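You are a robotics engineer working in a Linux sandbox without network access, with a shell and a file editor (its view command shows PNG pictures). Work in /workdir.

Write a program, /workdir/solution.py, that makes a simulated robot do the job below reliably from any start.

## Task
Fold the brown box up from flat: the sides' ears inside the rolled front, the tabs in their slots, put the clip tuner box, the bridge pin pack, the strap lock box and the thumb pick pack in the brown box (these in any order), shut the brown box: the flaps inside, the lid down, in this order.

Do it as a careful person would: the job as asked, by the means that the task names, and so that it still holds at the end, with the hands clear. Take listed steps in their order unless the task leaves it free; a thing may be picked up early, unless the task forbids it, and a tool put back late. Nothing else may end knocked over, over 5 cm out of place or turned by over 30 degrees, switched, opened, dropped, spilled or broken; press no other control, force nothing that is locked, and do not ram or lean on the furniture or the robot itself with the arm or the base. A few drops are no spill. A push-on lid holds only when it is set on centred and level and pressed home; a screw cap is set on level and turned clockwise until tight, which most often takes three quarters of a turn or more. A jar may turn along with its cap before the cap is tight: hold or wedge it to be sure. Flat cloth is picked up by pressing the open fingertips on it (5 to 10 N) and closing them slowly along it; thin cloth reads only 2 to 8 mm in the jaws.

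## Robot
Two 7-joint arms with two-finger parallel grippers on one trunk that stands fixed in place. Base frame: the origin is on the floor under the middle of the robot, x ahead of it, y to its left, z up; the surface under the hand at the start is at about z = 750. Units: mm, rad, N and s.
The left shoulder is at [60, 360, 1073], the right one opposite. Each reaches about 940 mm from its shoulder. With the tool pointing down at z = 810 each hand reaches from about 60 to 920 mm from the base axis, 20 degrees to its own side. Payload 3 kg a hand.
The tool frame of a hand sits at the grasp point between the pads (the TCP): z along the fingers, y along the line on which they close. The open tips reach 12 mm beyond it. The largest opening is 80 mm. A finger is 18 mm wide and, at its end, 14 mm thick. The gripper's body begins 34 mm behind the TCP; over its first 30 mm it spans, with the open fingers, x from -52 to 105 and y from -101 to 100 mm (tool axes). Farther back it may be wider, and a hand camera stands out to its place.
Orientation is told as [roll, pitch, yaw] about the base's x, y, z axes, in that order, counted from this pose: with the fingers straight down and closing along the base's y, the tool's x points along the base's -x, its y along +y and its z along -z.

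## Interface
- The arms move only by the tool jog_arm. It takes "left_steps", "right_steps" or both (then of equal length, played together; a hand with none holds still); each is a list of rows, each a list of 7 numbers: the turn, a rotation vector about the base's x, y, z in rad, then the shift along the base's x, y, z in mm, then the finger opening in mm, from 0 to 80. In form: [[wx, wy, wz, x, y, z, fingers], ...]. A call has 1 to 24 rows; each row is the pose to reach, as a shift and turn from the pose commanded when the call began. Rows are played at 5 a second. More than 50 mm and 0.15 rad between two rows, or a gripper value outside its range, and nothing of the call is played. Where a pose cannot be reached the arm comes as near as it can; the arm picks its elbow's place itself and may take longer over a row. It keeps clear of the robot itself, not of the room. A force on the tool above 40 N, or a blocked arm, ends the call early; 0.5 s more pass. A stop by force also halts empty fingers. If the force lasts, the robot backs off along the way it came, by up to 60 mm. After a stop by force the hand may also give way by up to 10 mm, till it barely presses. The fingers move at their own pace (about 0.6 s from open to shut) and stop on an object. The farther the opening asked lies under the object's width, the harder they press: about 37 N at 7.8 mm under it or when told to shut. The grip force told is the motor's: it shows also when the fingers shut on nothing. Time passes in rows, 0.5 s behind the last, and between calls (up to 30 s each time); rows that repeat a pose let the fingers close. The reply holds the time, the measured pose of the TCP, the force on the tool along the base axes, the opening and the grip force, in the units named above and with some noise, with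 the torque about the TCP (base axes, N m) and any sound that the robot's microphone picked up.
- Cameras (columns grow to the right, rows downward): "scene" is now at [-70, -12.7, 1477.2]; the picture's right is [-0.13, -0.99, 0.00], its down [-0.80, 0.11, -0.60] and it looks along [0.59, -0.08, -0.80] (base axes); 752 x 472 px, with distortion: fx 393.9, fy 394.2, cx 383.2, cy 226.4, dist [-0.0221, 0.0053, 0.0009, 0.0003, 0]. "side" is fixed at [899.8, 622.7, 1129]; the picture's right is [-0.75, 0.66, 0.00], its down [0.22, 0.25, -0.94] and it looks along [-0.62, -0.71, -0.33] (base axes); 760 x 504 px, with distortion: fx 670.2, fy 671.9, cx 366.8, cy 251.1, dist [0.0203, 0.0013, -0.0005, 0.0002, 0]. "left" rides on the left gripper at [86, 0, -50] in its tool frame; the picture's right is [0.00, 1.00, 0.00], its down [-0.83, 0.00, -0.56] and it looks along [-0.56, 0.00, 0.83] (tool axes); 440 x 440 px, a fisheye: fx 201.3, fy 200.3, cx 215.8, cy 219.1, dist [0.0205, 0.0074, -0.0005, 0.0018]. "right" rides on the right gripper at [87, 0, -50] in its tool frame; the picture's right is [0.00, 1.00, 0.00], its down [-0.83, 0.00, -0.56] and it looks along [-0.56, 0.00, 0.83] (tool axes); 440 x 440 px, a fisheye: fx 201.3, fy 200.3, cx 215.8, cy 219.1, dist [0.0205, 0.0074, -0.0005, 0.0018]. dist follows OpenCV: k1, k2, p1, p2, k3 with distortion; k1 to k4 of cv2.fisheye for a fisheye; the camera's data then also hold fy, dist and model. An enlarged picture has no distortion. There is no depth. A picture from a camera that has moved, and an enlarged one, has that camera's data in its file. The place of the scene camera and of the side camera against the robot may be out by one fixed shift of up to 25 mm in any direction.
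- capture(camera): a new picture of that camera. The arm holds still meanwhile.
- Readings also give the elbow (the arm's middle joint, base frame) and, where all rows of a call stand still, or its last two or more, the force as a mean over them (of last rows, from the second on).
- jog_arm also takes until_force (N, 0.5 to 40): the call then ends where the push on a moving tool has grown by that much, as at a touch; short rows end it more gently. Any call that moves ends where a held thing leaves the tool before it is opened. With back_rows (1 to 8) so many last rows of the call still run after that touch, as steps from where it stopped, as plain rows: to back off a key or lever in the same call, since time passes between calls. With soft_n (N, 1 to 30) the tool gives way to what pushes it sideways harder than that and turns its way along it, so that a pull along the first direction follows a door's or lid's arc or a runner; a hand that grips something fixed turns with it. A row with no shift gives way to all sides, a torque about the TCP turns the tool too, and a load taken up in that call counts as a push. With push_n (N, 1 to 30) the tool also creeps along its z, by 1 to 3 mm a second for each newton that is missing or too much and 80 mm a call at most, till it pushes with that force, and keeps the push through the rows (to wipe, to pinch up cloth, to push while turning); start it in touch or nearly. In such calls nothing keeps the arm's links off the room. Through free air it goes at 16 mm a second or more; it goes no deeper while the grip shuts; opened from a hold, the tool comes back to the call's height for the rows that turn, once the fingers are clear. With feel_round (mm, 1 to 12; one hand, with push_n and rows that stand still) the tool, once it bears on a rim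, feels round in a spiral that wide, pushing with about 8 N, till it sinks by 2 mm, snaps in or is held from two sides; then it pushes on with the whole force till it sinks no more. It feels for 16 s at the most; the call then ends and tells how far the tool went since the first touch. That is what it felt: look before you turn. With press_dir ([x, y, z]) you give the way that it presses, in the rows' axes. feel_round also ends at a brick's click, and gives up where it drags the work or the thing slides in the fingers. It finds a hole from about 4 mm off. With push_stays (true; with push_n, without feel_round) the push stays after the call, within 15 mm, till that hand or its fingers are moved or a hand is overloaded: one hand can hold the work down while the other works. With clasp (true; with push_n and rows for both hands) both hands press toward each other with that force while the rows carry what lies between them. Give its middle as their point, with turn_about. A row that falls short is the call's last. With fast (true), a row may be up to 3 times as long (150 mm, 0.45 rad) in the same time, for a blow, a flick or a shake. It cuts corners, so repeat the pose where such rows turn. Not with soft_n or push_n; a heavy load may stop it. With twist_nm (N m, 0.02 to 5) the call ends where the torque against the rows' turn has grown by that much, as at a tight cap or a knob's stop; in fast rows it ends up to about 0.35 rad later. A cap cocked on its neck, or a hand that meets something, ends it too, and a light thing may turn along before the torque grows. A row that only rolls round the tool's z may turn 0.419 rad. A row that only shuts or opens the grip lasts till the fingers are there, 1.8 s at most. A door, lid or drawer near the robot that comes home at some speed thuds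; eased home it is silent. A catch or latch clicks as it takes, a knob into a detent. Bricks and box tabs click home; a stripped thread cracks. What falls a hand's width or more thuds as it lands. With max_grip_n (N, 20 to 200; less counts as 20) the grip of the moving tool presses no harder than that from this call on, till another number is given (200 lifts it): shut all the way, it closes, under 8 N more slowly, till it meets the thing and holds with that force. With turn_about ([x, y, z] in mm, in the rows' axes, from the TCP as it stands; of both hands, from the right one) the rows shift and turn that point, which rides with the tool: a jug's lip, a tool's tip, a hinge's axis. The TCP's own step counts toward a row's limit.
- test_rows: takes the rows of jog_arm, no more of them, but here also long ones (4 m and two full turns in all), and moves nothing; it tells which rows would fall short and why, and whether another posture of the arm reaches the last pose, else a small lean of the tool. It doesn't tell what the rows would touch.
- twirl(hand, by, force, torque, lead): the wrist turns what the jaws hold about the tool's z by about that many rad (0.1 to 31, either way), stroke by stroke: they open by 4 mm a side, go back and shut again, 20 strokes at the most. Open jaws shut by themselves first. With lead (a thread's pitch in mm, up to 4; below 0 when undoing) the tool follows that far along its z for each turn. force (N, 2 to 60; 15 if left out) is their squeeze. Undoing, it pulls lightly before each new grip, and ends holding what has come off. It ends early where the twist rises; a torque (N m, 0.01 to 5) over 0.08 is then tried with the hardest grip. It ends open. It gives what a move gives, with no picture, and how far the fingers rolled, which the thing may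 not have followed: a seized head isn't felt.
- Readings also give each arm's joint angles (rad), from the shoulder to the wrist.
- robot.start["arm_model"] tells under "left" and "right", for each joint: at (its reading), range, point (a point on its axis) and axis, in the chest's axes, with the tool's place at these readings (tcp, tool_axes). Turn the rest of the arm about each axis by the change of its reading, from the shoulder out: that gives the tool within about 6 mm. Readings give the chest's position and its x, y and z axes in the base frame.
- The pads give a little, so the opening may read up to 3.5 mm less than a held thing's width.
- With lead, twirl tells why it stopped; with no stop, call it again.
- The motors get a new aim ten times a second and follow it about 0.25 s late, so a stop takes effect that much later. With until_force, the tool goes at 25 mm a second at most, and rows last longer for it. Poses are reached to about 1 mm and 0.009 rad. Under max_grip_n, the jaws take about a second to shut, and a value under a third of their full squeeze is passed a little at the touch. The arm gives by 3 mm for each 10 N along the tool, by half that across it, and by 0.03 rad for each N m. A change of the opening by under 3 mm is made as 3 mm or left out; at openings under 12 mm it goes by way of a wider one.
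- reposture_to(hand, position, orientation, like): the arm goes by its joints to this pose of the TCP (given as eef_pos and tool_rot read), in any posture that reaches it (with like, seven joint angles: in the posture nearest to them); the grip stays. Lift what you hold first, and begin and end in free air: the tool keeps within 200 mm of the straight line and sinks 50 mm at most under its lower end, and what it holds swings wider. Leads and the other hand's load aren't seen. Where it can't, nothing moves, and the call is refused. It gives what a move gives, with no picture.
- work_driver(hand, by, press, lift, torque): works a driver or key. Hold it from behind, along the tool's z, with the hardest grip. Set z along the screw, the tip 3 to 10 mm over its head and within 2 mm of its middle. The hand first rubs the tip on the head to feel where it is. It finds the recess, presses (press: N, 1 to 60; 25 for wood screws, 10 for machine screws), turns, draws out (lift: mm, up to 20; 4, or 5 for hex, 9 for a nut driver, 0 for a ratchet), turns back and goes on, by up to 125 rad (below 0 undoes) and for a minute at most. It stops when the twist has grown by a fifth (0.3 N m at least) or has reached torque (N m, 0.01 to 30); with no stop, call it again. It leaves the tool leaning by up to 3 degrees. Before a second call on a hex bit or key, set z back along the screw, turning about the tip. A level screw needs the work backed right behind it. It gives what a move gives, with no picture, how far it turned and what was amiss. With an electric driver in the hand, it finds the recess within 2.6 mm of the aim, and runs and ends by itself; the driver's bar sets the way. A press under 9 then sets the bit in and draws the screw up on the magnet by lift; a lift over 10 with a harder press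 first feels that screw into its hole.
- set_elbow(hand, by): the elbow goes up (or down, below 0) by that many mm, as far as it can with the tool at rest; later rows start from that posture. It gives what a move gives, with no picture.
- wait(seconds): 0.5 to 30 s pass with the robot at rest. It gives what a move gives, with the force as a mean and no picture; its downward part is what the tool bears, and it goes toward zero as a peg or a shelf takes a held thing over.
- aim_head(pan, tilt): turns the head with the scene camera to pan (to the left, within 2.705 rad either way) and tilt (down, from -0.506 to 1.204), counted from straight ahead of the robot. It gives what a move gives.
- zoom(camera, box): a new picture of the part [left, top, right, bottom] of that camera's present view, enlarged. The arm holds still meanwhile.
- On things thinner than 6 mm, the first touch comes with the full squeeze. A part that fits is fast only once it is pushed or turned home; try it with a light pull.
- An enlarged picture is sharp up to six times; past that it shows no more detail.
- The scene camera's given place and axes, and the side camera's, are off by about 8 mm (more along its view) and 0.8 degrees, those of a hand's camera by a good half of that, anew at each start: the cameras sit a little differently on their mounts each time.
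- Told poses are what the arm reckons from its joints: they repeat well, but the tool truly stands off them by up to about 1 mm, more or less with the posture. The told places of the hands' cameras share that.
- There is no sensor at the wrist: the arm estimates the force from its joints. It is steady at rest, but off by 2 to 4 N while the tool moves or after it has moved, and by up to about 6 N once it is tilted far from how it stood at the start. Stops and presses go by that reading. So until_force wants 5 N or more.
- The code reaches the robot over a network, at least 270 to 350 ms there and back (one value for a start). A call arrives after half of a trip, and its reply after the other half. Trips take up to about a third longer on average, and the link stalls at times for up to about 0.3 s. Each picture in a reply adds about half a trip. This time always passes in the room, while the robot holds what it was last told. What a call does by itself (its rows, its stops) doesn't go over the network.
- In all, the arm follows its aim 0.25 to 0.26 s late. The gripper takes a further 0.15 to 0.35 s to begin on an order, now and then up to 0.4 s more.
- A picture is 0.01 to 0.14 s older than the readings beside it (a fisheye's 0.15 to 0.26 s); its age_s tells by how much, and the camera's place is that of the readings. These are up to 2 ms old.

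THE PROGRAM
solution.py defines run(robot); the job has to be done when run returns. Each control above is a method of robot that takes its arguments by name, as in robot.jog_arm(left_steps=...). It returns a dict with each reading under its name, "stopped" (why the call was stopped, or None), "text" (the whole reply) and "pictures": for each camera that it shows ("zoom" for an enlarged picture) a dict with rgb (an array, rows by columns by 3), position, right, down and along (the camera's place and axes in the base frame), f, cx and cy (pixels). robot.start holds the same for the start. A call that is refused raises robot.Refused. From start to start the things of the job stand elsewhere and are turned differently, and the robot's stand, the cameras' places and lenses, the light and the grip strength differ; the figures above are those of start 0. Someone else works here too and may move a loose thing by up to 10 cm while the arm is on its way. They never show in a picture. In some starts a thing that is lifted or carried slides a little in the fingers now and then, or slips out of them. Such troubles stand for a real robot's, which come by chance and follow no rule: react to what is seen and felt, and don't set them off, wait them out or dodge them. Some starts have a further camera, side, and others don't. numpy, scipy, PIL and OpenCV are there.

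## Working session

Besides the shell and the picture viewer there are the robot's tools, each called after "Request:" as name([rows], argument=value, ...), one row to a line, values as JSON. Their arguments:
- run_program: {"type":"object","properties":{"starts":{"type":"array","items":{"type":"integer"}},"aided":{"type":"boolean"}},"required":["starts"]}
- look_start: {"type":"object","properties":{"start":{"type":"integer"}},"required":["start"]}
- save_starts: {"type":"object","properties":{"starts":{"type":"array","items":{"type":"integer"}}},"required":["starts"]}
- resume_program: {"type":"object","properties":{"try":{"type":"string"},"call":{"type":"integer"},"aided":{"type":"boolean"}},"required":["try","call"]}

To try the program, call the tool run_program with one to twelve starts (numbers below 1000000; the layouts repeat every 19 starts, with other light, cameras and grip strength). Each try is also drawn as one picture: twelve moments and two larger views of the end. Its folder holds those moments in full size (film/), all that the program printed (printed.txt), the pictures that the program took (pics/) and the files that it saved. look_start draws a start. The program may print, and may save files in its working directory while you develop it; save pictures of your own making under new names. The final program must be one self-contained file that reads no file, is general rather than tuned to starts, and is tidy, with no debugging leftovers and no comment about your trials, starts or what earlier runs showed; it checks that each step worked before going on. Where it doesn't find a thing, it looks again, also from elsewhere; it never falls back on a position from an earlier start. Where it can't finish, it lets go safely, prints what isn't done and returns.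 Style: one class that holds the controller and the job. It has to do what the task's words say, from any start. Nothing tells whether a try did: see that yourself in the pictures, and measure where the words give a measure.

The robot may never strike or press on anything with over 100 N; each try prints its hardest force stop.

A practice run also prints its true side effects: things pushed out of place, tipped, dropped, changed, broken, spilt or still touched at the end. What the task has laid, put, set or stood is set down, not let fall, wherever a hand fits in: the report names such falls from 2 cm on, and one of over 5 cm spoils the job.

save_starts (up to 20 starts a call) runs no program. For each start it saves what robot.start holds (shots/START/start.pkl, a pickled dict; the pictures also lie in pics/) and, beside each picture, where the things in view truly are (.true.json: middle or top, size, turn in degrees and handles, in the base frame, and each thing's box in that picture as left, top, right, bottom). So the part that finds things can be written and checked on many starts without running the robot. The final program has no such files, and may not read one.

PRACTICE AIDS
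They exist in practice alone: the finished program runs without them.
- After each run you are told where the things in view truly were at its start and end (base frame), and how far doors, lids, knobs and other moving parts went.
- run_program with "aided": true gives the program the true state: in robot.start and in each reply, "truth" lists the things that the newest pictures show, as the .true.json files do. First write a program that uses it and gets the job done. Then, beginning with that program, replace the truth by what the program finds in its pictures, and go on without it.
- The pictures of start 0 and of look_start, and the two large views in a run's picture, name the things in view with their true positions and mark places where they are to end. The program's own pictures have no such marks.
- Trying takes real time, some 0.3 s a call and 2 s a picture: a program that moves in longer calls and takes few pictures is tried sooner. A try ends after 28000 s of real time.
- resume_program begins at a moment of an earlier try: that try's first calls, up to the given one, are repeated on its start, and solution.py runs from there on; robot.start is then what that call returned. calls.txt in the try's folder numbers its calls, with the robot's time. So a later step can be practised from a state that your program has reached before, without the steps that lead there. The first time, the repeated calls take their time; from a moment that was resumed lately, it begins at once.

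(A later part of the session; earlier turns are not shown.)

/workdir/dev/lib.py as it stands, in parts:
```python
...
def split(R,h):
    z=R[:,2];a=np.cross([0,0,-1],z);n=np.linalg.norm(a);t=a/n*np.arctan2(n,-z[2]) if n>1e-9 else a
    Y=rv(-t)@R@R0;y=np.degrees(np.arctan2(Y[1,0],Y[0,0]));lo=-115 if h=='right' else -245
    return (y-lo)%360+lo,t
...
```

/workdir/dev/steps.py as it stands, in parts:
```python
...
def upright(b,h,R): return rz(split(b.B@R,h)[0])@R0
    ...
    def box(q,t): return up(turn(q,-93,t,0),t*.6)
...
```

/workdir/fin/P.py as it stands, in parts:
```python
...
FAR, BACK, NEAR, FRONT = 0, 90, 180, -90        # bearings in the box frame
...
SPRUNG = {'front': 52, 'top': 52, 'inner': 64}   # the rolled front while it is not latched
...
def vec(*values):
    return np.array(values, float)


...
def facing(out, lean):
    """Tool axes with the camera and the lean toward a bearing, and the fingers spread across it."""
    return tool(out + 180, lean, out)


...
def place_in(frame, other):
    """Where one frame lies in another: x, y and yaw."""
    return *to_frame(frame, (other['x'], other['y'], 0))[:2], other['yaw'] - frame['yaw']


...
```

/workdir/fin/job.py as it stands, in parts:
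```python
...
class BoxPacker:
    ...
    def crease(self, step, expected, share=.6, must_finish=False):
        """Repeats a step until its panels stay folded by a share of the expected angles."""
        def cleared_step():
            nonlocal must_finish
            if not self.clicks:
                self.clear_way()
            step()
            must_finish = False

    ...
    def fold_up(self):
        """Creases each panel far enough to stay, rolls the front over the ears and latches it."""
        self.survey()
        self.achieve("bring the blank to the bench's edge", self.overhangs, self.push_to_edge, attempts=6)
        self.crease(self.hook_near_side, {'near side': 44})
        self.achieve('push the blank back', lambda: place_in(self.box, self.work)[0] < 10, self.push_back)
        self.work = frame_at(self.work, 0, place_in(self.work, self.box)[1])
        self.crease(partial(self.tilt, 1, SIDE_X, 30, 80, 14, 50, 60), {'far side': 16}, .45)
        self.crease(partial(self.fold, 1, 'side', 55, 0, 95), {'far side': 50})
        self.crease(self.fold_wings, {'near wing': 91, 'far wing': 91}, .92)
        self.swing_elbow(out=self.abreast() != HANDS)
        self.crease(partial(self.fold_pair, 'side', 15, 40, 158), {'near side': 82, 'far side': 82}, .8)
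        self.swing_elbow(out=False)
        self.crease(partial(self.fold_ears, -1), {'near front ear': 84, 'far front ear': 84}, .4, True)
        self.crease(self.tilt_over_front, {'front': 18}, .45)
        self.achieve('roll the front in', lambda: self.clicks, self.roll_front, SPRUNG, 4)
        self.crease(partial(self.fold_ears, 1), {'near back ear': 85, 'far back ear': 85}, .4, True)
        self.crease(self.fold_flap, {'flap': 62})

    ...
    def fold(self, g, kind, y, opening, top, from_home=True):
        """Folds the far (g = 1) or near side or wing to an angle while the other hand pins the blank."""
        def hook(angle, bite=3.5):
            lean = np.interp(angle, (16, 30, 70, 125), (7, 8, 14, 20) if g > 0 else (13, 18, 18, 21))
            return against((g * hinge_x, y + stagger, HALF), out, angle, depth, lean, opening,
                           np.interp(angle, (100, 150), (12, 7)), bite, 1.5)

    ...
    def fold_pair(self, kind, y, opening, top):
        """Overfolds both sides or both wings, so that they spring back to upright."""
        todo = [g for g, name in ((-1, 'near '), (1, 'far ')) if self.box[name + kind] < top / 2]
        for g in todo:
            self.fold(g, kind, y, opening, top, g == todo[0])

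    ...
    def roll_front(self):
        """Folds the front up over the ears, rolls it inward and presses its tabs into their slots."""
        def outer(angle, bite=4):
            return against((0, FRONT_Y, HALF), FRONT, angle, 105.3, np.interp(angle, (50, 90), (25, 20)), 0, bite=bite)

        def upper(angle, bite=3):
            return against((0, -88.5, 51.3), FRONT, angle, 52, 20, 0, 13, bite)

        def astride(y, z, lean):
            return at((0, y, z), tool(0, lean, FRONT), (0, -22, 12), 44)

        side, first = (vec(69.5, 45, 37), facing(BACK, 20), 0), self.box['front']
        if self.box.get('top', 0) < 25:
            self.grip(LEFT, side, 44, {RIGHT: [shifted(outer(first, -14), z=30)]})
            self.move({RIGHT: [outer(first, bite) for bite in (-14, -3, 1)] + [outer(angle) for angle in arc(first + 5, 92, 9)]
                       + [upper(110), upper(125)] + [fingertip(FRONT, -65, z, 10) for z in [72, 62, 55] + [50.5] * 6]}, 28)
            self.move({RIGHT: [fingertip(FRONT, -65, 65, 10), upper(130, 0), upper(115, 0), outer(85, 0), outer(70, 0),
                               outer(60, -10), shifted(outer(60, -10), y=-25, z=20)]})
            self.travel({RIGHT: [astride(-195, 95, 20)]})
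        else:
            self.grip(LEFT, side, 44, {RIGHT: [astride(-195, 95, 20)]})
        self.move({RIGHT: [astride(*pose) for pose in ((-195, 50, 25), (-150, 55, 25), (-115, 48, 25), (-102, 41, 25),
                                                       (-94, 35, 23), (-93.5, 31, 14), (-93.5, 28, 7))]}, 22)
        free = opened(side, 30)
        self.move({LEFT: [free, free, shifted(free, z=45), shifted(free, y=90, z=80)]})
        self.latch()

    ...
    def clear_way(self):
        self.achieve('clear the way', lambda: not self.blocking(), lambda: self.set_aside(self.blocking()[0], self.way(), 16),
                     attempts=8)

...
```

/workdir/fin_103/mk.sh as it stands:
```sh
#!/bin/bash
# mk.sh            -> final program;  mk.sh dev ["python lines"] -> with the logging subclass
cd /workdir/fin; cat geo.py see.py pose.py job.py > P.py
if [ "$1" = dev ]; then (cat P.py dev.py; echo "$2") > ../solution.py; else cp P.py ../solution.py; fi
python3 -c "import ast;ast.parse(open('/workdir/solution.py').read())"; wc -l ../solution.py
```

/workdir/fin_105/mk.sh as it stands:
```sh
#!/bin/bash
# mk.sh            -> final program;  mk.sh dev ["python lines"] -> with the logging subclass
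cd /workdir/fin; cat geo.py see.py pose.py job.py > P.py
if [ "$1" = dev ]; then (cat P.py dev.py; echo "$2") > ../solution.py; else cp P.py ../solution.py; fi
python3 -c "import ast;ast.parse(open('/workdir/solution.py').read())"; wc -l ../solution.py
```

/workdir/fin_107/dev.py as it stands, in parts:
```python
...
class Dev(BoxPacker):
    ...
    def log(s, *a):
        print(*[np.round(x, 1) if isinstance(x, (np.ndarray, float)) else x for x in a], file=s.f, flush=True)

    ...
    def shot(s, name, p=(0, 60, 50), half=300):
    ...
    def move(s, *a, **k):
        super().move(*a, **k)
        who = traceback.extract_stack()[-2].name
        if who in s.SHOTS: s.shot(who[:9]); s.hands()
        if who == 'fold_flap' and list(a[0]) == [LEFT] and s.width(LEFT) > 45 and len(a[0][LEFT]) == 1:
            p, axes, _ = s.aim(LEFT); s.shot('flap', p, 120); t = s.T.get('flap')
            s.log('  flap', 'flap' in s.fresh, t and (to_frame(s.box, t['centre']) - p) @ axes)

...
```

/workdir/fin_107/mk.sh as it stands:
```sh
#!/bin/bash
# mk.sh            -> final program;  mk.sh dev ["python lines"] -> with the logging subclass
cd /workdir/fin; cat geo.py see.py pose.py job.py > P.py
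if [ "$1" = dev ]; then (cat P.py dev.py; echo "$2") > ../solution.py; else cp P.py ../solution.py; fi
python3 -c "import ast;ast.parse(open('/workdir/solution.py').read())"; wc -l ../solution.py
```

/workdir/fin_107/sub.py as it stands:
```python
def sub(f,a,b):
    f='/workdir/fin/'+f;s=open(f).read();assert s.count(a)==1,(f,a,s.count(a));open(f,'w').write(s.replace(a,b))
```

```bash
cd /workdir/fin && for r in 105 106 107 108; do for d in /workdir/runs/${r}_*; do python3 - "$d" <<'E'
import sys,re
L=[l for l in open(sys.argv[1]+'/log.txt').read().split('\n') if l.startswith('  look') or l.startswith('MARK')]
o=[];on=False
for l in L:
    if 'MARK' in l and 'bring' in l: on=True;continue
    if 'MARK' in l and 'push the blank back' in l: break
    if on and 'MARK' in l: o.append('|')
    elif on: o.append(' '.join(re.findall(r'at\(\S+|moved\S+|ns=\S+',l)))
print(sys.argv[1][-12:],*o)
E
done; done
```

```text
/105_start20 at(95,-82,-0.1) moved(2,0,0.0) ns=33 |
/105_start31 at(94,-75,0.6) moved(2,-0,0.1) ns=28 | at(152,-72,2.5) moved(-8,3,1.9)
/105_start33 at(95,-80,0.9) moved(2,-0,0.0) ns=40 | at(159,-78,1.9) moved(-1,1,1.0)
/105_start34 at(94,-53,0.7) moved(3,0,0.2) ns=36 |
/105_start39 at(95,-82,-0.0) moved(3,-0,0.1) ns=35 |
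/105_start46 at(95,-104,0.1) moved(3,-1,0.0) ns=37 |
/105_start47 at(96,-51,0.3) moved(4,0,0.3) ns=38 |
/105_start49
/105_start53 at(94,-55,0.9) moved(3,-1,0.1) ns=24 at(95,-55,1.2) moved(1,-0,0.2) ns=39 |
/105_start65 at(95,-106,0.2) moved(3,-0,-0.1) ns=35 |
/105_start72 at(94,-53,0.3) moved(3,-0,0.1) ns=25 at(94,-54,0.5) moved(1,-0,0.2) ns=43 |
/105_start77 at(95,-81,-0.2) moved(3,-0,0.1) ns=41 |
106_start116 at(95,-110,-0.1) moved(3,-0,-0.1) ns=40 | at(147,-110,0.3) moved(-2,0,0.5)
106_start118 at(94,-84,-0.2) moved(2,-0,-0.0) ns=32 | at(154,-83,1.0) moved(-6,2,1.2)
106_start121 at(93,-34,0.4) moved(2,-0,-0.0) ns=34 | at(156,-32,1.9) moved(-4,1,1.5)
106_start123 at(101,-55,3.9) moved(9,-3,4.1) ns=35/38 |
106_start124 at(99,-43,1.2) moved(2,-0,0.2) ns=39 | at(159,-40,2.7) moved(-1,2,1.5)
106_start125 at(96,-114,-0.5) moved(3,-0,-0.2) ns=35 | at(141,-115,0.3) moved(-5,1,0.8)
106_start126 at(95,-73,0.1) moved(2,-0,-0.1) ns=33 | at(155,-73,1.0) moved(-5,0,0.9)
106_start127 at(94,-99,-0.2) moved(2,-0,-0.2) ns=31 | at(140,-99,0.6) moved(-5,1,0.8)
106_start128 at(94,-76,0.7) moved(3,0,0.1) ns=37 | at(156,-75,1.7) moved(-4,1,1.0)
106_start130 at(98,-34,0.8) moved(3,0,0.1) ns=36 |
106_start131 at(99,-44,-0.5) moved(2,-0,0.1) ns=39 | at(158,-46,0.2) moved(-2,-0,0.7)
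106_start132 at(96,-92,0.0) moved(2,-1,0.0) ns=35 | at(155,-91,0.7) moved(-5,0,0.7)
107_start133 at(93,-116,-0.3) moved(1,0,-0.2) ns=30 | at(141,-116,-0.9) moved(-9,-0,0.9)
107_start134 at(95,-82,-0.1) moved(3,-0,0.1) ns=32 |
107_start136 at(94,-104,-0.1) moved(2,-1,-0.0) ns=33 | at(144,-104,-0.3) moved(-5,-0,1.5)
107_start138 at(97,-42,-0.3) moved(2,-0,0.1) ns=40 | at(158,-42,-0.6) moved(-2,0,1.2)
107_start139 at(93,-30,1.0) moved(2,1,0.1) ns=27 | at(143,-30,-0.5) moved(-7,-1,1.3)
107_start140 at(92,-34,0.7) moved(2,-0,-0.2) ns=33 | at(156,-32,-0.2) moved(-4,0,1.6)
107_start141 at(93,-107,0.1) moved(2,-1,-0.2) ns=35 |
107_start143 at(98,-40,0.8) moved(2,-0,0.1) ns=40 | at(159,-40,-0.3) moved(-1,-0,1.5)
107_start148 at(94,-54,0.1) moved(3,-0,0.1) ns=33 |
107_start150 at(98,-40,-0.6) moved(2,-0,-0.0) ns=39 | at(159,-42,-0.9) moved(-1,-1,0.9)
107_start157 at(97,-43,-0.1) moved(2,-0,0.1) ns=44 | at(161,-42,-0.7) moved(1,0,1.1)
107_start162 at(100,-44,0.8) moved(2,-0,-0.0) ns=38 | at(157,-43,-0.8) moved(-3,0,1.0)
108_start110 at(94,-54,0.3) moved(3,-0,0.2) ns=28 |
108_start133 at(93,-114,-0.1) moved(2,-0,-0.1) ns=25 at(94,-114,-0.0) moved(1,-1,0.1) ns=23 at(94,-114,0.1) moved(1,0,0.1) ns=34 | at(139,-115,-0.8) moved(-11,-0,1.0) at(140,-114,-0.9) moved(-10,0,0.9) at(140,-114,-0.8) moved(-10,0,1.0)
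108_start141 at(94,-107,-0.2) moved(3,-0,-0.1) ns=31 |
108_start143 at(98,-41,0.9) moved(2,-1,0.1) ns=38 | at(157,-39,-0.6) moved(-3,0,1.2)
108_start150 at(98,-43,-0.6) moved(2,0,0.1) ns=39 | at(159,-44,-1.1) moved(-1,0,0.7)
108_start163 at(97,-107,-0.6) moved(3,-0,-0.2) ns=35 | at(143,-107,-0.6) moved(-4,0,1.2)
108_start164 at(91,-74,0.7) moved(-0,0,0.0) at(93,-75,0.8) moved(2,-1,0.0) ns=30 | at(152,-75,-0.5) moved(-8,-1,1.3)
108_start166 at(94,-77,0.3) moved(2,-0,-0.4) ns=40 | at(158,-78,-0.8) moved(-2,-1,1.0)
108_start168 at(97,-32,0.3) moved(3,-0,0.1) ns=30 |
/108_start31 at(92,-74,2.4) moved(2,-0,-0.1) ns=33 | at(154,-69,0.1) moved(-6,2,1.9)
/108_start39 at(94,-82,-0.0) moved(2,0,0.1) ns=37 |
/108_start47 at(96,-51,0.1) moved(4,0,0.4) ns=38 |
```

```bash
cd /workdir && cp -r fin fin_108 && cd fin && cat > e8.py <<'E'
from sub import sub
sub('job.py', """np.interp(angle, (100, 150), (12, 7)), bite, 1.5)""", """np.interp(angle, (100, 150), (12, 7)), bite, 1.5 if angle < 90 else -5)""")
sub('job.py', """        \"\"\"Overfolds both sides or both wings, so that they spring back to upright.\"\"\"""",
 """        \"\"\"Overfolds both sides or both wings, the near one further, so that they spring back to upright.\"\"\"""")
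sub('job.py', "self.fold(g, kind, y, opening, top, g == todo[0])", "self.fold(g, kind, y, opening, top + 8 * (g < 0), g == todo[0])")
sub('job.py', """        self.crease(self.hook_near_side, {'near side': 44})
""", """        self.crease(self.hook_near_side, {'near side': 44}, .42)
        self.box['near side'] = max(38, self.box['near side'])  # the cameras see this panel end on and read it low
""")
sub('job.py', "place_in(self.box, self.work)[0] < 10, self.push_back", "place_in(self.box, self.work)[0] < 12, self.push_back")
sub('job.py', "self.roll_front, SPRUNG, 4)", "self.roll_front, SPRUNG, 5)")
sub('job.py', """        side, first = (vec(69.5, 45, 37), facing(BACK, 20), 0), self.box['front']
""", """        self.clear_way()
        side, first = (vec(69.5, 45, 37), facing(BACK, 20), 0), self.box['front']
""")
E
python3 e8.py && grep -n "def refit_box" -A32 see.py; ./mk.sh && timeout 500 python3 ksim.py 0 5 9 16 2>&1 | tail -20
```

```text
254:def refit_box(views, known, expected):
255-    """The box after a step that should have folded panels to the expected angles, and the share of it that agrees."""
256-    fits = []
257-    for reach, guess in product((0, 130, 300), (expected, {})):
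258-        box = {**known, **guess}
259-        if reach:
260-            box = search_box(views, box, reach, 30)
261-        box = fit_box(views, box, ['x', 'y', 'yaw'], reaches=(20, 12, 8, 5))[0]
262-        box = likeliest(views, box, [{name: k * angle + (1 - k) * known.get(name, 0) for name, angle in expected.items()}
263-                                     for k in arc(1, 0, .1)])
264-        for name, angle in expected.items():
265-            angles = sorted(arc(angle, min(0, known.get(name, 0)), 6), key=lambda a: abs(a - box[name]))
266-            box = likeliest(views, box, [{name: a} for a in angles])
267-        fits.append(fit_box(views, box, ['x', 'y', 'yaw', *expected], reaches=(8, 5, 3, 3))[::2])
268-        if fits[-1][1] > .72:
269-            break
270-    return max(fits, key=lambda fit: fit[1])
271-
272-
273-def find_edge(views, box):
274-    """The bench's front edge: its contrast, and a frame on it, beside the box, with x pointing into the bench."""
275-    def scan(frame, yaws, xs):
276-        found = []
277-        for yaw in yaws:
278-            turned = {**frame, 'yaw': frame['yaw'] + yaw}
279-            points, rise = grid(turned, xs, np.arange(-280, 600, 8)), 0
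280-            for view in views:
281-                pixels = project(view, points)
282-                wood, known = sample(view['wood'], pixels), sample(view['seen'] - view['card'], pixels) > .5
283-                gap = round(3 / (xs[1] - xs[0])) + 1
284-                rise = rise + np.sum((wood[:, gap:] - wood[:, :-gap]) * known[:, gap:] * known[:, :-gap], 0)
285-            rise = np.convolve(rise, (1, 1, 1), 'same')
286-            x, y, _ = to_base(turned, ((xs[rise.argmax()] + xs[rise.argmax() + gap]) / 2, 0, 0))
1572 ../solution.py
0 work(465,-114) t=661 end=-376 bridg(66,398)>(110,470)L0 thumb(194,428)>(190,480)L0 C336,-162++ r:far side16 r:far wing18
     near back ear 85: arms=8,fold_ear1261
5 work(376,-43) t=662 end=-360 strap(193,-277)>(190,-300)L0 clip (101,-301)>(260,-310)L20 C280,10+- bridg(74,458)>(180,500)L28 r:far side16 r:far wing18 l:near wing18 l:flap62
9 work(567,-49) t=545 end=-416 C336,-162++
16 work(490,-41) t=825 end=-350 bridg(122,398)>(40,420)L-8 thumb(223,330)>(110,420)L-16 C336,-70-+ clip (57,-285)>(280,-220)L0 thumb(110,420)>(70,390)L-8
     far side50: arms=8,enter822
     far wing18: r=0.02,2,tilt1196
     roll front in52: sing=-0.05,r,roll_fro1316
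```

```bash
cd /workdir/fin && cat >> dev.py <<'E'
E
python3 - <<'E'
import re
s=open('/workdir/fin/dev.py').read()
if "who == 'fold' and" not in s:
    s=s.replace("        if who == 'fold_flap' and","        if who == 'fold' and len(a[0]) == 1 and k.get('step', (a + (0,))[1]) == 28 and 'near wing' in s.box: s.shot('fold', (-30, 230 if 'near side' in s.box and s.box['near wing'] < 60 else 0, 20), 130)\n        if who == 'fold_flap' and")
    open('/workdir/fin/dev.py','w').write(s)
E
./mk.sh dev "Dev.SHOTS=('roll_front',)"
```

```text
1752 ../solution.py
```

Request:
run_program(starts=[133,141,110,168,164,31,171,172,173,174,175,176], aided=true)

```text
start 133: the program ran to its end; ended at 806 s after 389 calls; force stops 0; side effects: none; picture: runs/109_start133/film.png
truly, at the start (base frame, mm): brown box middle [470.0, -182.0, 751.0], turned 3.0 degrees; clip tuner box middle [413.0, -466.0, 759.0], turned -106.0 degrees; brown box inside top [470.0, -181.0, 753.0], turned 3.0 degrees; bridge pin pack middle [383.0, 216.0, 758.0], turned -86.0 degrees; strap lock box middle [568.0, -462.0, 759.0], turned 48.0 degrees; thumb pick pack middle [511.0, 246.0, 758.0], turned -52.0 degrees; brown box inner wall middle [480.0, -355.0, 751.0], turned to 0.0 degrees (shut 90.0, open 0.0); brown box wall top middle [479.0, -327.0, 751.0], turned to -0.0 degrees (shut 90.0, open 0.0); brown box front wall middle [477.0, -299.0, 751.0], turned to -0.0 degrees (shut 90.0, open 0.0); brown box right front ear middle [571.0, -294.0, 751.0], turned to -0.0 degrees (shut 90.0, open 0.0); brown box left front ear middle [383.0, -305.0, 751.0], turned to -0.0 degrees (shut 90.0, open 0.0); brown box right side middle [564.0, -177.0, 751.0], turned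 to -0.0 degrees (shut 90.0, open 0.0); brown box left side middle [376.0, -188.0, 751.0], turned to -0.0 degrees (shut 90.0, open 0.0); brown box right lid wing middle [540.0, 54.0, 751.0], turned to 0.0 degrees (shut 90.0, open 0.0); felt polishing block middle [730.0, -30.0, 763.0], turned -18.0 degrees; cross screwdriver middle [645.0, 120.0, 765.0], turned -97.0 degrees
truly, at the end (base frame, mm): brown box middle [460.0, -124.0, 751.0], turned -1.0 degrees; clip tuner box middle [433.0, -155.0, 762.0], turned 179.0 degrees; brown box inside top [460.0, -123.0, 753.0], turned -1.0 degrees; bridge pin pack middle [492.0, -152.0, 761.0], turned -92.0 degrees; strap lock box middle [482.0, -84.0, 762.0], turned -2.0 degrees; thumb pick pack middle [425.0, -87.0, 761.0], turned -90.0 degrees; brown box wall top middle [458.0, -213.0, 802.0], turned to 87.4 degrees (shut 90.0, open 0.0); brown box right front ear middle [497.0, -214.0, 777.0], turned to 89.6 degrees (shut 90.0, open 0.0); brown box front wall middle [458.0, -216.0, 777.0], turned to 89.4 degrees (shut 90.0, open 0.0); brown box inner wall middle [458.0, -209.0, 777.0], turned to 91.7 degrees (shut 90.0, open 0.0); brown box lid flap middle [458.0, -205.0, 775.0], turned to 86.5 degrees (shut 90.0, open 0.0); brown box left front ear middle [418.0, -212.0, 777.0], turned to 89.6 degrees (shut 90.0, open 0.0); brown box lid middle [460.0, -118.0, 799.0], turned to 93.4 degrees (shut 90.0, open 0.0); brown box right side middle [529.0, -126.0, 777.0], turned to 90.0 degrees (shut 90.0, open 0.0); brown box right lid wing middle [524.0, -122.0, 779.0], turned to 89.8 degrees (shut 90.0, open 0.0); guitar pick middle [668.0, 336.0, 752.0], turned -60.0 degrees
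truly, parts that move: brown box inner wall turns from 90 (shut) to 0 (open) degrees: 0 at the start, 0 to 105.1 on the way, 91.7 at the end; brown box wall top turns from 90 (shut) to 0 (open) degrees: -0 at the start, -0 to 98.1 on the way, 87.4 at the end; brown box front wall turns from 90 (shut) to 0 (open) degrees: -0 at the start, -0.1 to 90.5 on the way, 89.4 at the end; brown box right front ear turns from 90 (shut) to 0 (open) degrees: -0 at the start, -59.7 to 90 on the way, 89.6 at the end; brown box left front ear turns from 90 (shut) to 0 (open) degrees: -0 at the start, -71.3 to 157 on the way, 89.6 at the end; brown box right side turns from 90 (shut) to 0 (open) degrees: -0 at the start, -0 to 155.3 on the way, 90 at the end; brown box left side turns from 90 (shut) to 0 (open) degrees: -0 at the start, -0 to 158.8 on the way, 89.6 at the end; brown box right lid wing turns from 90 (shut) to 0 (open) degrees: 0 at the start, 0 to 170.9 on the way, 89.8 at the end

start 141: the program ran to its end; ended at 730 s after 358 calls; force stops 1, the hardest at 40 N; side effects: none; picture: runs/109_start141/film.png
truly, at the start (base frame, mm): brown box middle [485.0, -165.0, 751.0], turned 6.0 degrees; clip tuner box middle [469.0, -442.0, 759.0], turned -82.0 degrees; brown box inside top [485.0, -164.0, 753.0], turned 6.0 degrees; bridge pin pack middle [438.0, 317.0, 758.0], turned 7.0 degrees; strap lock box middle [546.0, -430.0, 759.0], turned -75.0 degrees; thumb pick pack middle [619.0, 248.0, 758.0], turned -78.0 degrees; brown box right lid wing middle [543.0, 74.0, 751.0], turned to 0.0 degrees (shut 90.0, open 0.0); brown box lid flap middle [448.0, 168.0, 751.0], turned to 0.0 degrees (shut 90.0, open 0.0); brown box lid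 middle [460.0, 62.0, 751.0], turned to 0.0 degrees (shut 90.0, open 0.0); cross screwdriver middle [695.0, 170.0, 765.0], turned -97.0 degrees; brown box right back ear middle [566.0, -39.0, 751.0], turned to 0.0 degrees (shut 90.0, open 0.0); brown box left lid wing middle [376.0, 56.0, 751.0], turned to 0.0 degrees (shut 90.0, open 0.0); brown box right front ear middle [591.0, -272.0, 751.0], turned to -0.0 degrees (shut 90.0, open 0.0); brown box inner wall middle [504.0, -337.0, 751.0], turned to 0.0 degrees (shut 90.0, open 0.0); brown box back wall middle [472.0, -49.0, 751.0], turned to -0.0 degrees (shut 90.0, open 0.0); brown box wall top middle [501.0, -310.0, 751.0], turned to -0.0 degrees (shut 90.0, open 0.0)
truly, at the end (base frame, mm): brown box middle [463.0, -118.0, 751.0], turned -1.0 degrees; clip tuner box middle [436.0, -152.0, 762.0], turned 179.0 degrees; brown box inside top [463.0, -116.0, 753.0], turned -1.0 degrees; bridge pin pack middle [498.0, -147.0, 761.0], turned 87.0 degrees; strap lock box middle [487.0, -78.0, 762.0], turned 178.0 degrees; thumb pick pack middle [432.0, -82.0, 761.0], turned -92.0 degrees; brown box wall top middle [461.0, -206.0, 802.0], turned to 87.2 degrees (shut 90.0, open 0.0); brown box right front ear middle [500.0, -207.0, 777.0], turned to 89.6 degrees (shut 90.0, open 0.0); brown box front wall middle [461.0, -210.0, 777.0], turned to 89.4 degrees (shut 90.0, open 0.0); brown box inner wall middle [461.0, -203.0, 777.0], turned to 92.0 degrees (shut 90.0, open 0.0); brown box lid flap middle [461.0, -198.0, 775.0], turned to 86.2 degrees (shut 90.0, open 0.0); brown box left front ear middle [421.0, -205.0, 777.0], turned to 89.6 degrees (shut 90.0, open 0.0); brown box lid middle [463.0, -111.0, 799.0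], turned to 93.7 degrees (shut 90.0, open 0.0); brown box right side middle [532.0, -120.0, 777.0], turned to 89.9 degrees (shut 90.0, open 0.0); brown box right lid wing middle [527.0, -116.0, 779.0], turned to 90.0 degrees (shut 90.0, open 0.0); brown box left lid wing middle [400.0, -113.0, 779.0], turned to 94.6 degrees (shut 90.0, open 0.0)
truly, parts that move: brown box right lid wing turns from 90 (shut) to 0 (open) degrees: 0 at the start, -0.1 to 169.5 on the way, 90 at the end; brown box lid flap turns from 90 (shut) to 0 (open) degrees: 0 at the start, 0 to 113.2 on the way, 86.2 at the end; brown box lid turns from 90 (shut) to 0 (open) degrees: 0 at the start, -2 to 93.7 on the way, 93.7 at the end; brown box right back ear turns from 90 (shut) to 0 (open) degrees: 0 at the start, -56 to 91 on the way, 90.2 at the end; brown box left lid wing turns from 90 (shut) to 0 (open) degrees: 0 at the start, -0.2 to 172 on the way, 94.6 at the end; brown box right front ear turns from 90 (shut) to 0 (open) degrees: -0 at the start, -59.2 to 90.1 on the way, 89.6 at the end; brown box inner wall turns from 90 (shut) to 0 (open) degrees: 0 at the start, 0 to 108.3 on the way, 92 at the end; brown box back wall turns from 90 (shut) to 0 (open) degrees: -0 at the start, -0 to 90.5 on the way, 88.2 at the end
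Trouble while trying to fold the near side and far side: stopped in row 13 (left hand): the force on the tool passed its limit at 40 N (the readings are from after the stop); the commanded pose is now the measured one

start 110: the program ran to its end; ended at 714 s after 354 calls; force stops 0; side effects: none; picture: runs/109_start110/film.png
truly, at the start (base frame, mm): brown box middle [527.0, -47.0, 751.0], turned 13.0 degrees; clip tuner box middle [432.0, -263.0, 759.0], turned -83.0 degrees; brown box inside top [527.0, -46.0, 753.0], turned 13.0 degrees; bridge pin pack middle [434.0, 388.0, 758.0], turned 17.0 degrees; strap lock box middle [591.0, -343.0, 759.0], turned -127.0 degrees; thumb pick pack middle [574.0, 342.0, 758.0], turned -75.0 degrees; brown box lid flap middle [453.0, 279.0, 751.0], turned to 0.0 degrees (shut 90.0, open 0.0); brown box lid middle [477.0, 175.0, 751.0], turned to 0.0 degrees (shut 90.0, open 0.0); brown box right lid wing middle [558.0, 197.0, 751.0], turned to 0.0 degrees (shut 90.0, open 0.0); brown box left lid wing middle [394.0, 160.0, 751.0], turned to 0.0 degrees (shut 90.0, open 0.0); cross screwdriver middle [695.0, 270.0, 765.0], turned -97.0 degrees; brown box back wall middle [501.0, 66.0, 751.0], turned to -0.0 degrees (shut 90.0, open 0.0); brown box right back ear middle [593.0, 87.0, 751.0], turned to 0.0 degrees (shut 90.0, open 0.0); brown box inner wall middle [566.0, -216.0, 751.0], turned to 0.0 degrees (shut 90.0, open 0.0); brown box wall top middle [560.0, -189.0, 751.0], turned to -0.0 degrees (shut 90.0, open 0.0); brown box right front ear middle [645.0, -141.0, 751.0], turned to -0.0 degrees (shut 90.0, open 0.0)
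truly, at the end (base frame, mm): brown box middle [460.0, -66.0, 751.0], turned 0.0 degrees; clip tuner box middle [438.0, -97.0, 762.0], turned 179.0 degrees; brown box inside top [460.0, -64.0, 753.0], turned 0.0 degrees; bridge pin pack middle [494.0, -93.0, 761.0], turned 90.0 degrees; strap lock box middle [485.0, -24.0, 762.0], turned 179.0 degrees; thumb pick pack middle [426.0, -28.0, 761.0], turned -91.0 degrees; brown box wall top middle [459.0, -154.0, 802.0], turned to 86.6 degrees (shut 90.0, open 0.0); brown box right front ear middle [499.0, -154.0, 777.0], turned to 89.6 degrees (shut 90.0, open 0.0); brown box front wall middle [459.0, -157.0, 777.0], turned to 89.4 degrees (shut 90.0, open 0.0); brown box inner wall middle [459.0, -150.0, 777.0], turned to 92.6 degrees (shut 90.0, open 0.0); brown box lid flap middle [459.0, -146.0, 775.0], turned to 85.3 degrees (shut 90.0, open 0.0); brown box left front ear middle [420.0, -154.0, 777.0], turned to 89.6 degrees (shut 90.0, open 0.0); brown box lid middle [460.0, -58.0, 798.0], turned to 94.5 degrees (shut 90.0, open 0.0); brown box right side middle [529.0, -66.0, 777.0], turned to 90.0 degrees (shut 90.0, open 0.0); brown box right lid wing middle [525.0, -62.0, 778.0], turned to 90.0 degrees (shut 90.0, open 0.0); cross screwdriver middle [695.0, 270.0, 765.0], turned -97.0 degrees
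truly, parts that move: brown box lid flap turns from 90 (shut) to 0 (open) degrees: 0 at the start, 0 to 118.8 on the way, 85.3 at the end; brown box lid turns from 90 (shut) to 0 (open) degrees: 0 at the start, -3.3 to 94.5 on the way, 94.5 at the end; brown box right lid wing turns from 90 (shut) to 0 (open) degrees: 0 at the start, -0.1 to 169.5 on the way, 90 at the end; brown box left lid wing turns from 90 (shut) to 0 (open) degrees: 0 at the start, -0.3 to 172 on the way, 95 at the end; brown box back wall turns from 90 (shut) to 0 (open) degrees: -0 at the start, -0 to 90.5 on the way, 87.7 at the end; brown box right back ear turns from 90 (shut) to 0 (open) degrees: 0 at the start, -56.3 to 91 on the way, 89.8 at the end; brown box inner wall turns from 90 (shut) to 0 (open) degrees: 0 at the start, 0 to 111.1 on the way, 92.6 at the end; brown box wall top turns from 90 (shut) to 0 (open) degrees: -0 at the start, -0 to 97.9 on the way, 86.6 at the end
Trouble while trying to pack the bridge pin pack: the bridge pin pack is not between the fingers

start 168: the program ran to its end; ended at 916 s after 446 calls; force stops 1, the hardest at 42 N; side effects: none; picture: runs/109_start168/film.png
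truly, at the start (base frame, mm): brown box middle [571.0, -3.0, 751.0], turned -35.0 degrees; clip tuner box middle [318.0, -154.0, 759.0], turned -103.0 degrees; brown box inside top [572.0, -2.0, 753.0], turned -35.0 degrees; bridge pin pack middle [843.0, 287.0, 758.0], turned 110.0 degrees; strap lock box middle [451.0, -298.0, 759.0], turned -110.0 degrees; thumb pick pack middle [867.0, 168.0, 758.0], turned -116.0 degrees; brown box left back ear middle [561.0, 146.0, 751.0], turned to 0.0 degrees (shut 90.0, open 0.0); brown box left lid wing middle [636.0, 234.0, 751.0], turned to 0.0 degrees (shut 90.0, open 0.0); brown box inner wall middle [471.0, -145.0, 751.0], turned to 0.0 degrees (shut 90.0, open 0.0); brown box wall top middle [487.0, -122.0, 751.0], turned to -0.0 degrees (shut 90.0, open 0.0); brown box right front ear middle [580.0, -153.0, 751.0], turned to -0.0 degrees (shut 90.0, open 0.0); brown box front wall middle [504.0, -99.0, 751.0], turned to -0.0 degrees (shut 90.0, open 0.0); brown box left side middle [494.0, 51.0, 751.0], turned to -0.0 degrees (shut 90.0, open 0.0); brown box back wall middle [638.0, 92.0, 751.0], turned to -0.0 degrees (shut 90.0, open 0.0); brown box lid middle [703.0, 183.0, 751.0], turned to 0.0 degrees (shut 90.0, open 0.0); microfibre cloth middle [626.0, -345.0, 753.0], its own corners [[610.0, -171.0, 753.0], [456.0, -354.0, 754.0], [640.0, -511.0, 753.0], [793.0, -328.0, 753.0]], 100% lying open
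truly, at the end (base frame, mm): brown box middle [479.0, -43.0, 751.0], turned -45.0 degrees; clip tuner box middle [439.0, -49.0, 762.0], turned 135.0 degrees; brown box inside top [480.0, -41.0, 753.0], turned -45.0 degrees; bridge pin pack middle [486.0, -87.0, 761.0], turned 45.0 degrees; strap lock box middle [529.0, -32.0, 762.0], turned 135.0 degrees; thumb pick pack middle [484.0, 6.0, 761.0], turned -134.0 degrees; brown box wall top middle [416.0, -105.0, 802.0], turned to 87.9 degrees (shut 90.0, open 0.0); brown box right front ear middle [445.0, -133.0, 777.0], turned to 89.6 degrees (shut 90.0, open 0.0); brown box front wall middle [414.0, -108.0, 777.0], turned to 89.4 degrees (shut 90.0, open 0.0); brown box inner wall middle [419.0, -103.0, 777.0], turned to 91.3 degrees (shut 90.0, open 0.0); brown box lid flap middle [422.0, -99.0, 774.0], turned to 85.4 degrees (shut 90.0, open 0.0); brown box left front ear middle [388.0, -77.0, 777.0], turned to 89.6 degrees (shut 90.0, open 0.0); brown box lid middle [484.0, -38.0, 798.0], turned to 94.4 degrees (shut 90.0, open 0.0); brown box right side middle [528.0, -91.0, 777.0], turned to 89.8 degrees (shut 90.0, open 0.0); brown box right lid wing middle [528.0, -85.0, 778.0], turned to 89.9 degrees (shut 90.0, open 0.0); cross screwdriver middle [930.0, 89.0, 765.0], turned -142.0 degrees
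truly, parts that move: brown box left back ear turns from 90 (shut) to 0 (open) degrees: 0 at the start, -55.7 to 172 on the way, 89.6 at the end; brown box left lid wing turns from 90 (shut) to 0 (open) degrees: 0 at the start, -0.2 to 172 on the way, 94.9 at the end; brown box inner wall turns from 90 (shut) to 0 (open) degrees: 0 at the start, 0 to 100.5 on the way, 91.3 at the end; brown box wall top turns from 90 (shut) to 0 (open) degrees: -0 at the start, -0 to 98 on the way, 87.9 at the end; brown box right front ear turns from 90 (shut) to 0 (open) degrees: -0 at the start, -68.5 to 90 on the way, 89.6 at the end; brown box front wall turns from 90 (shut) to 0 (open) degrees: -0 at the start, -0.1 to 90.5 on the way, 89.4 at the end; brown box left side turns from 90 (shut) to 0 (open) degrees: -0 at the start, -0 to 156.2 on the way, 89.6 at the end; brown box back wall turns from 90 (shut) to 0 (open) degrees: -0 at the start, -0 to 90.5 on the way, 87.8 at the end
Trouble while trying to bring the blank to the bench's edge: stopped in row 2 (left hand): the force on the tool changed by as much as was asked; the commanded pose now lies on the row's line, as far along as the tool got
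Trouble while trying to fold the near side and far side: stopped in row 14 (left hand): the force on the tool passed its limit at 42 N (the readings are from after the stop); the commanded pose is now the measured one

start 164: the program ran to its end; ended at 766 s after 356 calls; force stops 0; side effects: none; picture: runs/109_start164/film.png
truly, at the start (base frame, mm): brown box middle [420.0, -62.0, 751.0], turned 22.0 degrees; clip tuner box middle [366.0, -329.0, 759.0], turned -98.0 degrees; brown box inside top [419.0, -61.0, 753.0], turned 22.0 degrees; bridge pin pack middle [402.0, 389.0, 758.0], turned -78.0 degrees; strap lock box middle [443.0, -328.0, 759.0], turned -145.0 degrees; thumb pick pack middle [488.0, 381.0, 758.0], turned 160.0 degrees; cross screwdriver middle [595.0, 270.0, 765.0], turned -97.0 degrees; largest hex key middle [677.0, 280.0, 765.0], turned to -0.0 degrees (shut 0.0, open 180.0); second hex key middle [683.0, 286.0, 765.0], turned to -0.0 degrees (shut 0.0, open 180.0); third hex key middle [687.0, 291.0, 765.0], turned to -0.0 degrees (shut 0.0, open 180.0); smallest hex key middle [691.0, 297.0, 765.0], turned to -0.0 degrees (shut 0.0, open 180.0); folding hex key set middle [685.0, 280.0, 761.0], turned -78.0 degrees; brown box inner wall middle [485.0, -223.0, 751.0], turned to 0.0 degrees (shut 90.0, open 0.0); brown box wall top middle [474.0, -197.0, 751.0], turned to -0.0 degrees (shut 90.0, open 0.0); brown box front wall middle [464.0, -171.0, 751.0], turned to -0.0 degrees (shut 90.0, open 0.0); brown box right front ear middle [551.0, -136.0, 751.0], turned to -0.0 degrees (shut 90.0, open 0.0)
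truly, at the end (base frame, mm): brown box middle [435.0, -81.0, 751.0], turned -1.0 degrees; clip tuner box middle [411.0, -112.0, 762.0], turned 178.0 degrees; brown box inside top [435.0, -79.0, 753.0], turned -1.0 degrees; bridge pin pack middle [468.0, -109.0, 761.0], turned -92.0 degrees; strap lock box middle [461.0, -39.0, 762.0], turned 178.0 degrees; thumb pick pack middle [403.0, -44.0, 761.0], turned -91.0 degrees; brown box wall top middle [433.0, -169.0, 802.0], turned to 87.7 degrees (shut 90.0, open 0.0); brown box right front ear middle [473.0, -170.0, 777.0], turned to 89.6 degrees (shut 90.0, open 0.0); brown box front wall middle [433.0, -173.0, 777.0], turned to 89.4 degrees (shut 90.0, open 0.0); brown box inner wall middle [433.0, -166.0, 777.0], turned to 91.5 degrees (shut 90.0, open 0.0); brown box lid flap middle [433.0, -162.0, 775.0], turned to 87.1 degrees (shut 90.0, open 0.0); brown box left front ear middle [393.0, -168.0, 777.0], turned to 89.6 degrees (shut 90.0, open 0.0); cross screwdriver middle [595.0, 270.0, 765.0], turned -97.0 degrees; brown box lid middle [435.0, -75.0, 799.0], turned to 93.0 degrees (shut 90.0, open 0.0); brown box right side middle [504.0, -83.0, 777.0], turned to 89.7 degrees (shut 90.0, open 0.0); brown box right lid wing middle [500.0, -79.0, 779.0], turned to 90.1 degrees (shut 90.0, open 0.0)
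truly, parts that move: largest hex key turns from 0 (shut) to 180 (open) degrees: -0 at the start, -0 to -0 on the way, -0 at the end; second hex key turns from 0 (shut) to 180 (open) degrees: -0 at the start, -0 to -0 on the way, -0 at the end; third hex key turns from 0 (shut) to 180 (open) degrees: -0 at the start, -0 to -0 on the way, -0 at the end; smallest hex key turns from 0 (shut) to 180 (open) degrees: -0 at the start, -0 to -0 on the way, -0 at the end; brown box inner wall turns from 90 (shut) to 0 (open) degrees: 0 at the start, 0 to 109.4 on the way, 91.5 at the end; brown box wall top turns from 90 (shut) to 0 (open) degrees: -0 at the start, -0 to 97.9 on the way, 87.7 at the end; brown box front wall turns from 90 (shut) to 0 (open) degrees: -0 at the start, -0.1 to 90.5 on the way, 89.4 at the end; brown box right front ear turns from 90 (shut) to 0 (open) degrees: -0 at the start, -35.9 to 90.3 on the way, 89.6 at the end

start 31: the program ran to its end; ended at 750 s after 357 calls; force stops 0; side effects: none; picture: runs/109_start31/film.png
truly, at the start (base frame, mm): brown box middle [420.0, -62.0, 751.0], turned 22.0 degrees; clip tuner box middle [366.0, -329.0, 759.0], turned -98.0 degrees; brown box inside top [419.0, -61.0, 753.0], turned 22.0 degrees; bridge pin pack middle [402.0, 389.0, 758.0], turned -78.0 degrees; strap lock box middle [443.0, -328.0, 759.0], turned -145.0 degrees; thumb pick pack middle [488.0, 381.0, 758.0], turned 160.0 degrees; brown box inner wall middle [485.0, -223.0, 751.0], turned to 0.0 degrees (shut 90.0, open 0.0); brown box wall top middle [474.0, -197.0, 751.0], turned to -0.0 degrees (shut 90.0, open 0.0); brown box front wall middle [464.0, -171.0, 751.0], turned to -0.0 degrees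 (shut 90.0, open 0.0); brown box right front ear middle [551.0, -136.0, 751.0], turned to -0.0 degrees (shut 90.0, open 0.0); brown box left front ear middle [377.0, -207.0, 751.0], turned to -0.0 degrees (shut 90.0, open 0.0); brown box right side middle [507.0, -27.0, 751.0], turned to -0.0 degrees (shut 90.0, open 0.0); microfibre cloth middle [687.0, -252.0, 753.0], its own corners [[552.0, -140.0, 753.0], [573.0, -378.0, 754.0], [814.0, -359.0, 753.0], [793.0, -121.0, 753.0]], 100% lying open; brown box left side middle [333.0, -98.0, 751.0], turned to -0.0 degrees (shut 90.0, open 0.0); marker pen middle [585.0, -10.0, 759.0], turned -99.0 degrees; cross screwdriver middle [595.0, 270.0, 765.0], turned -97.0 degrees
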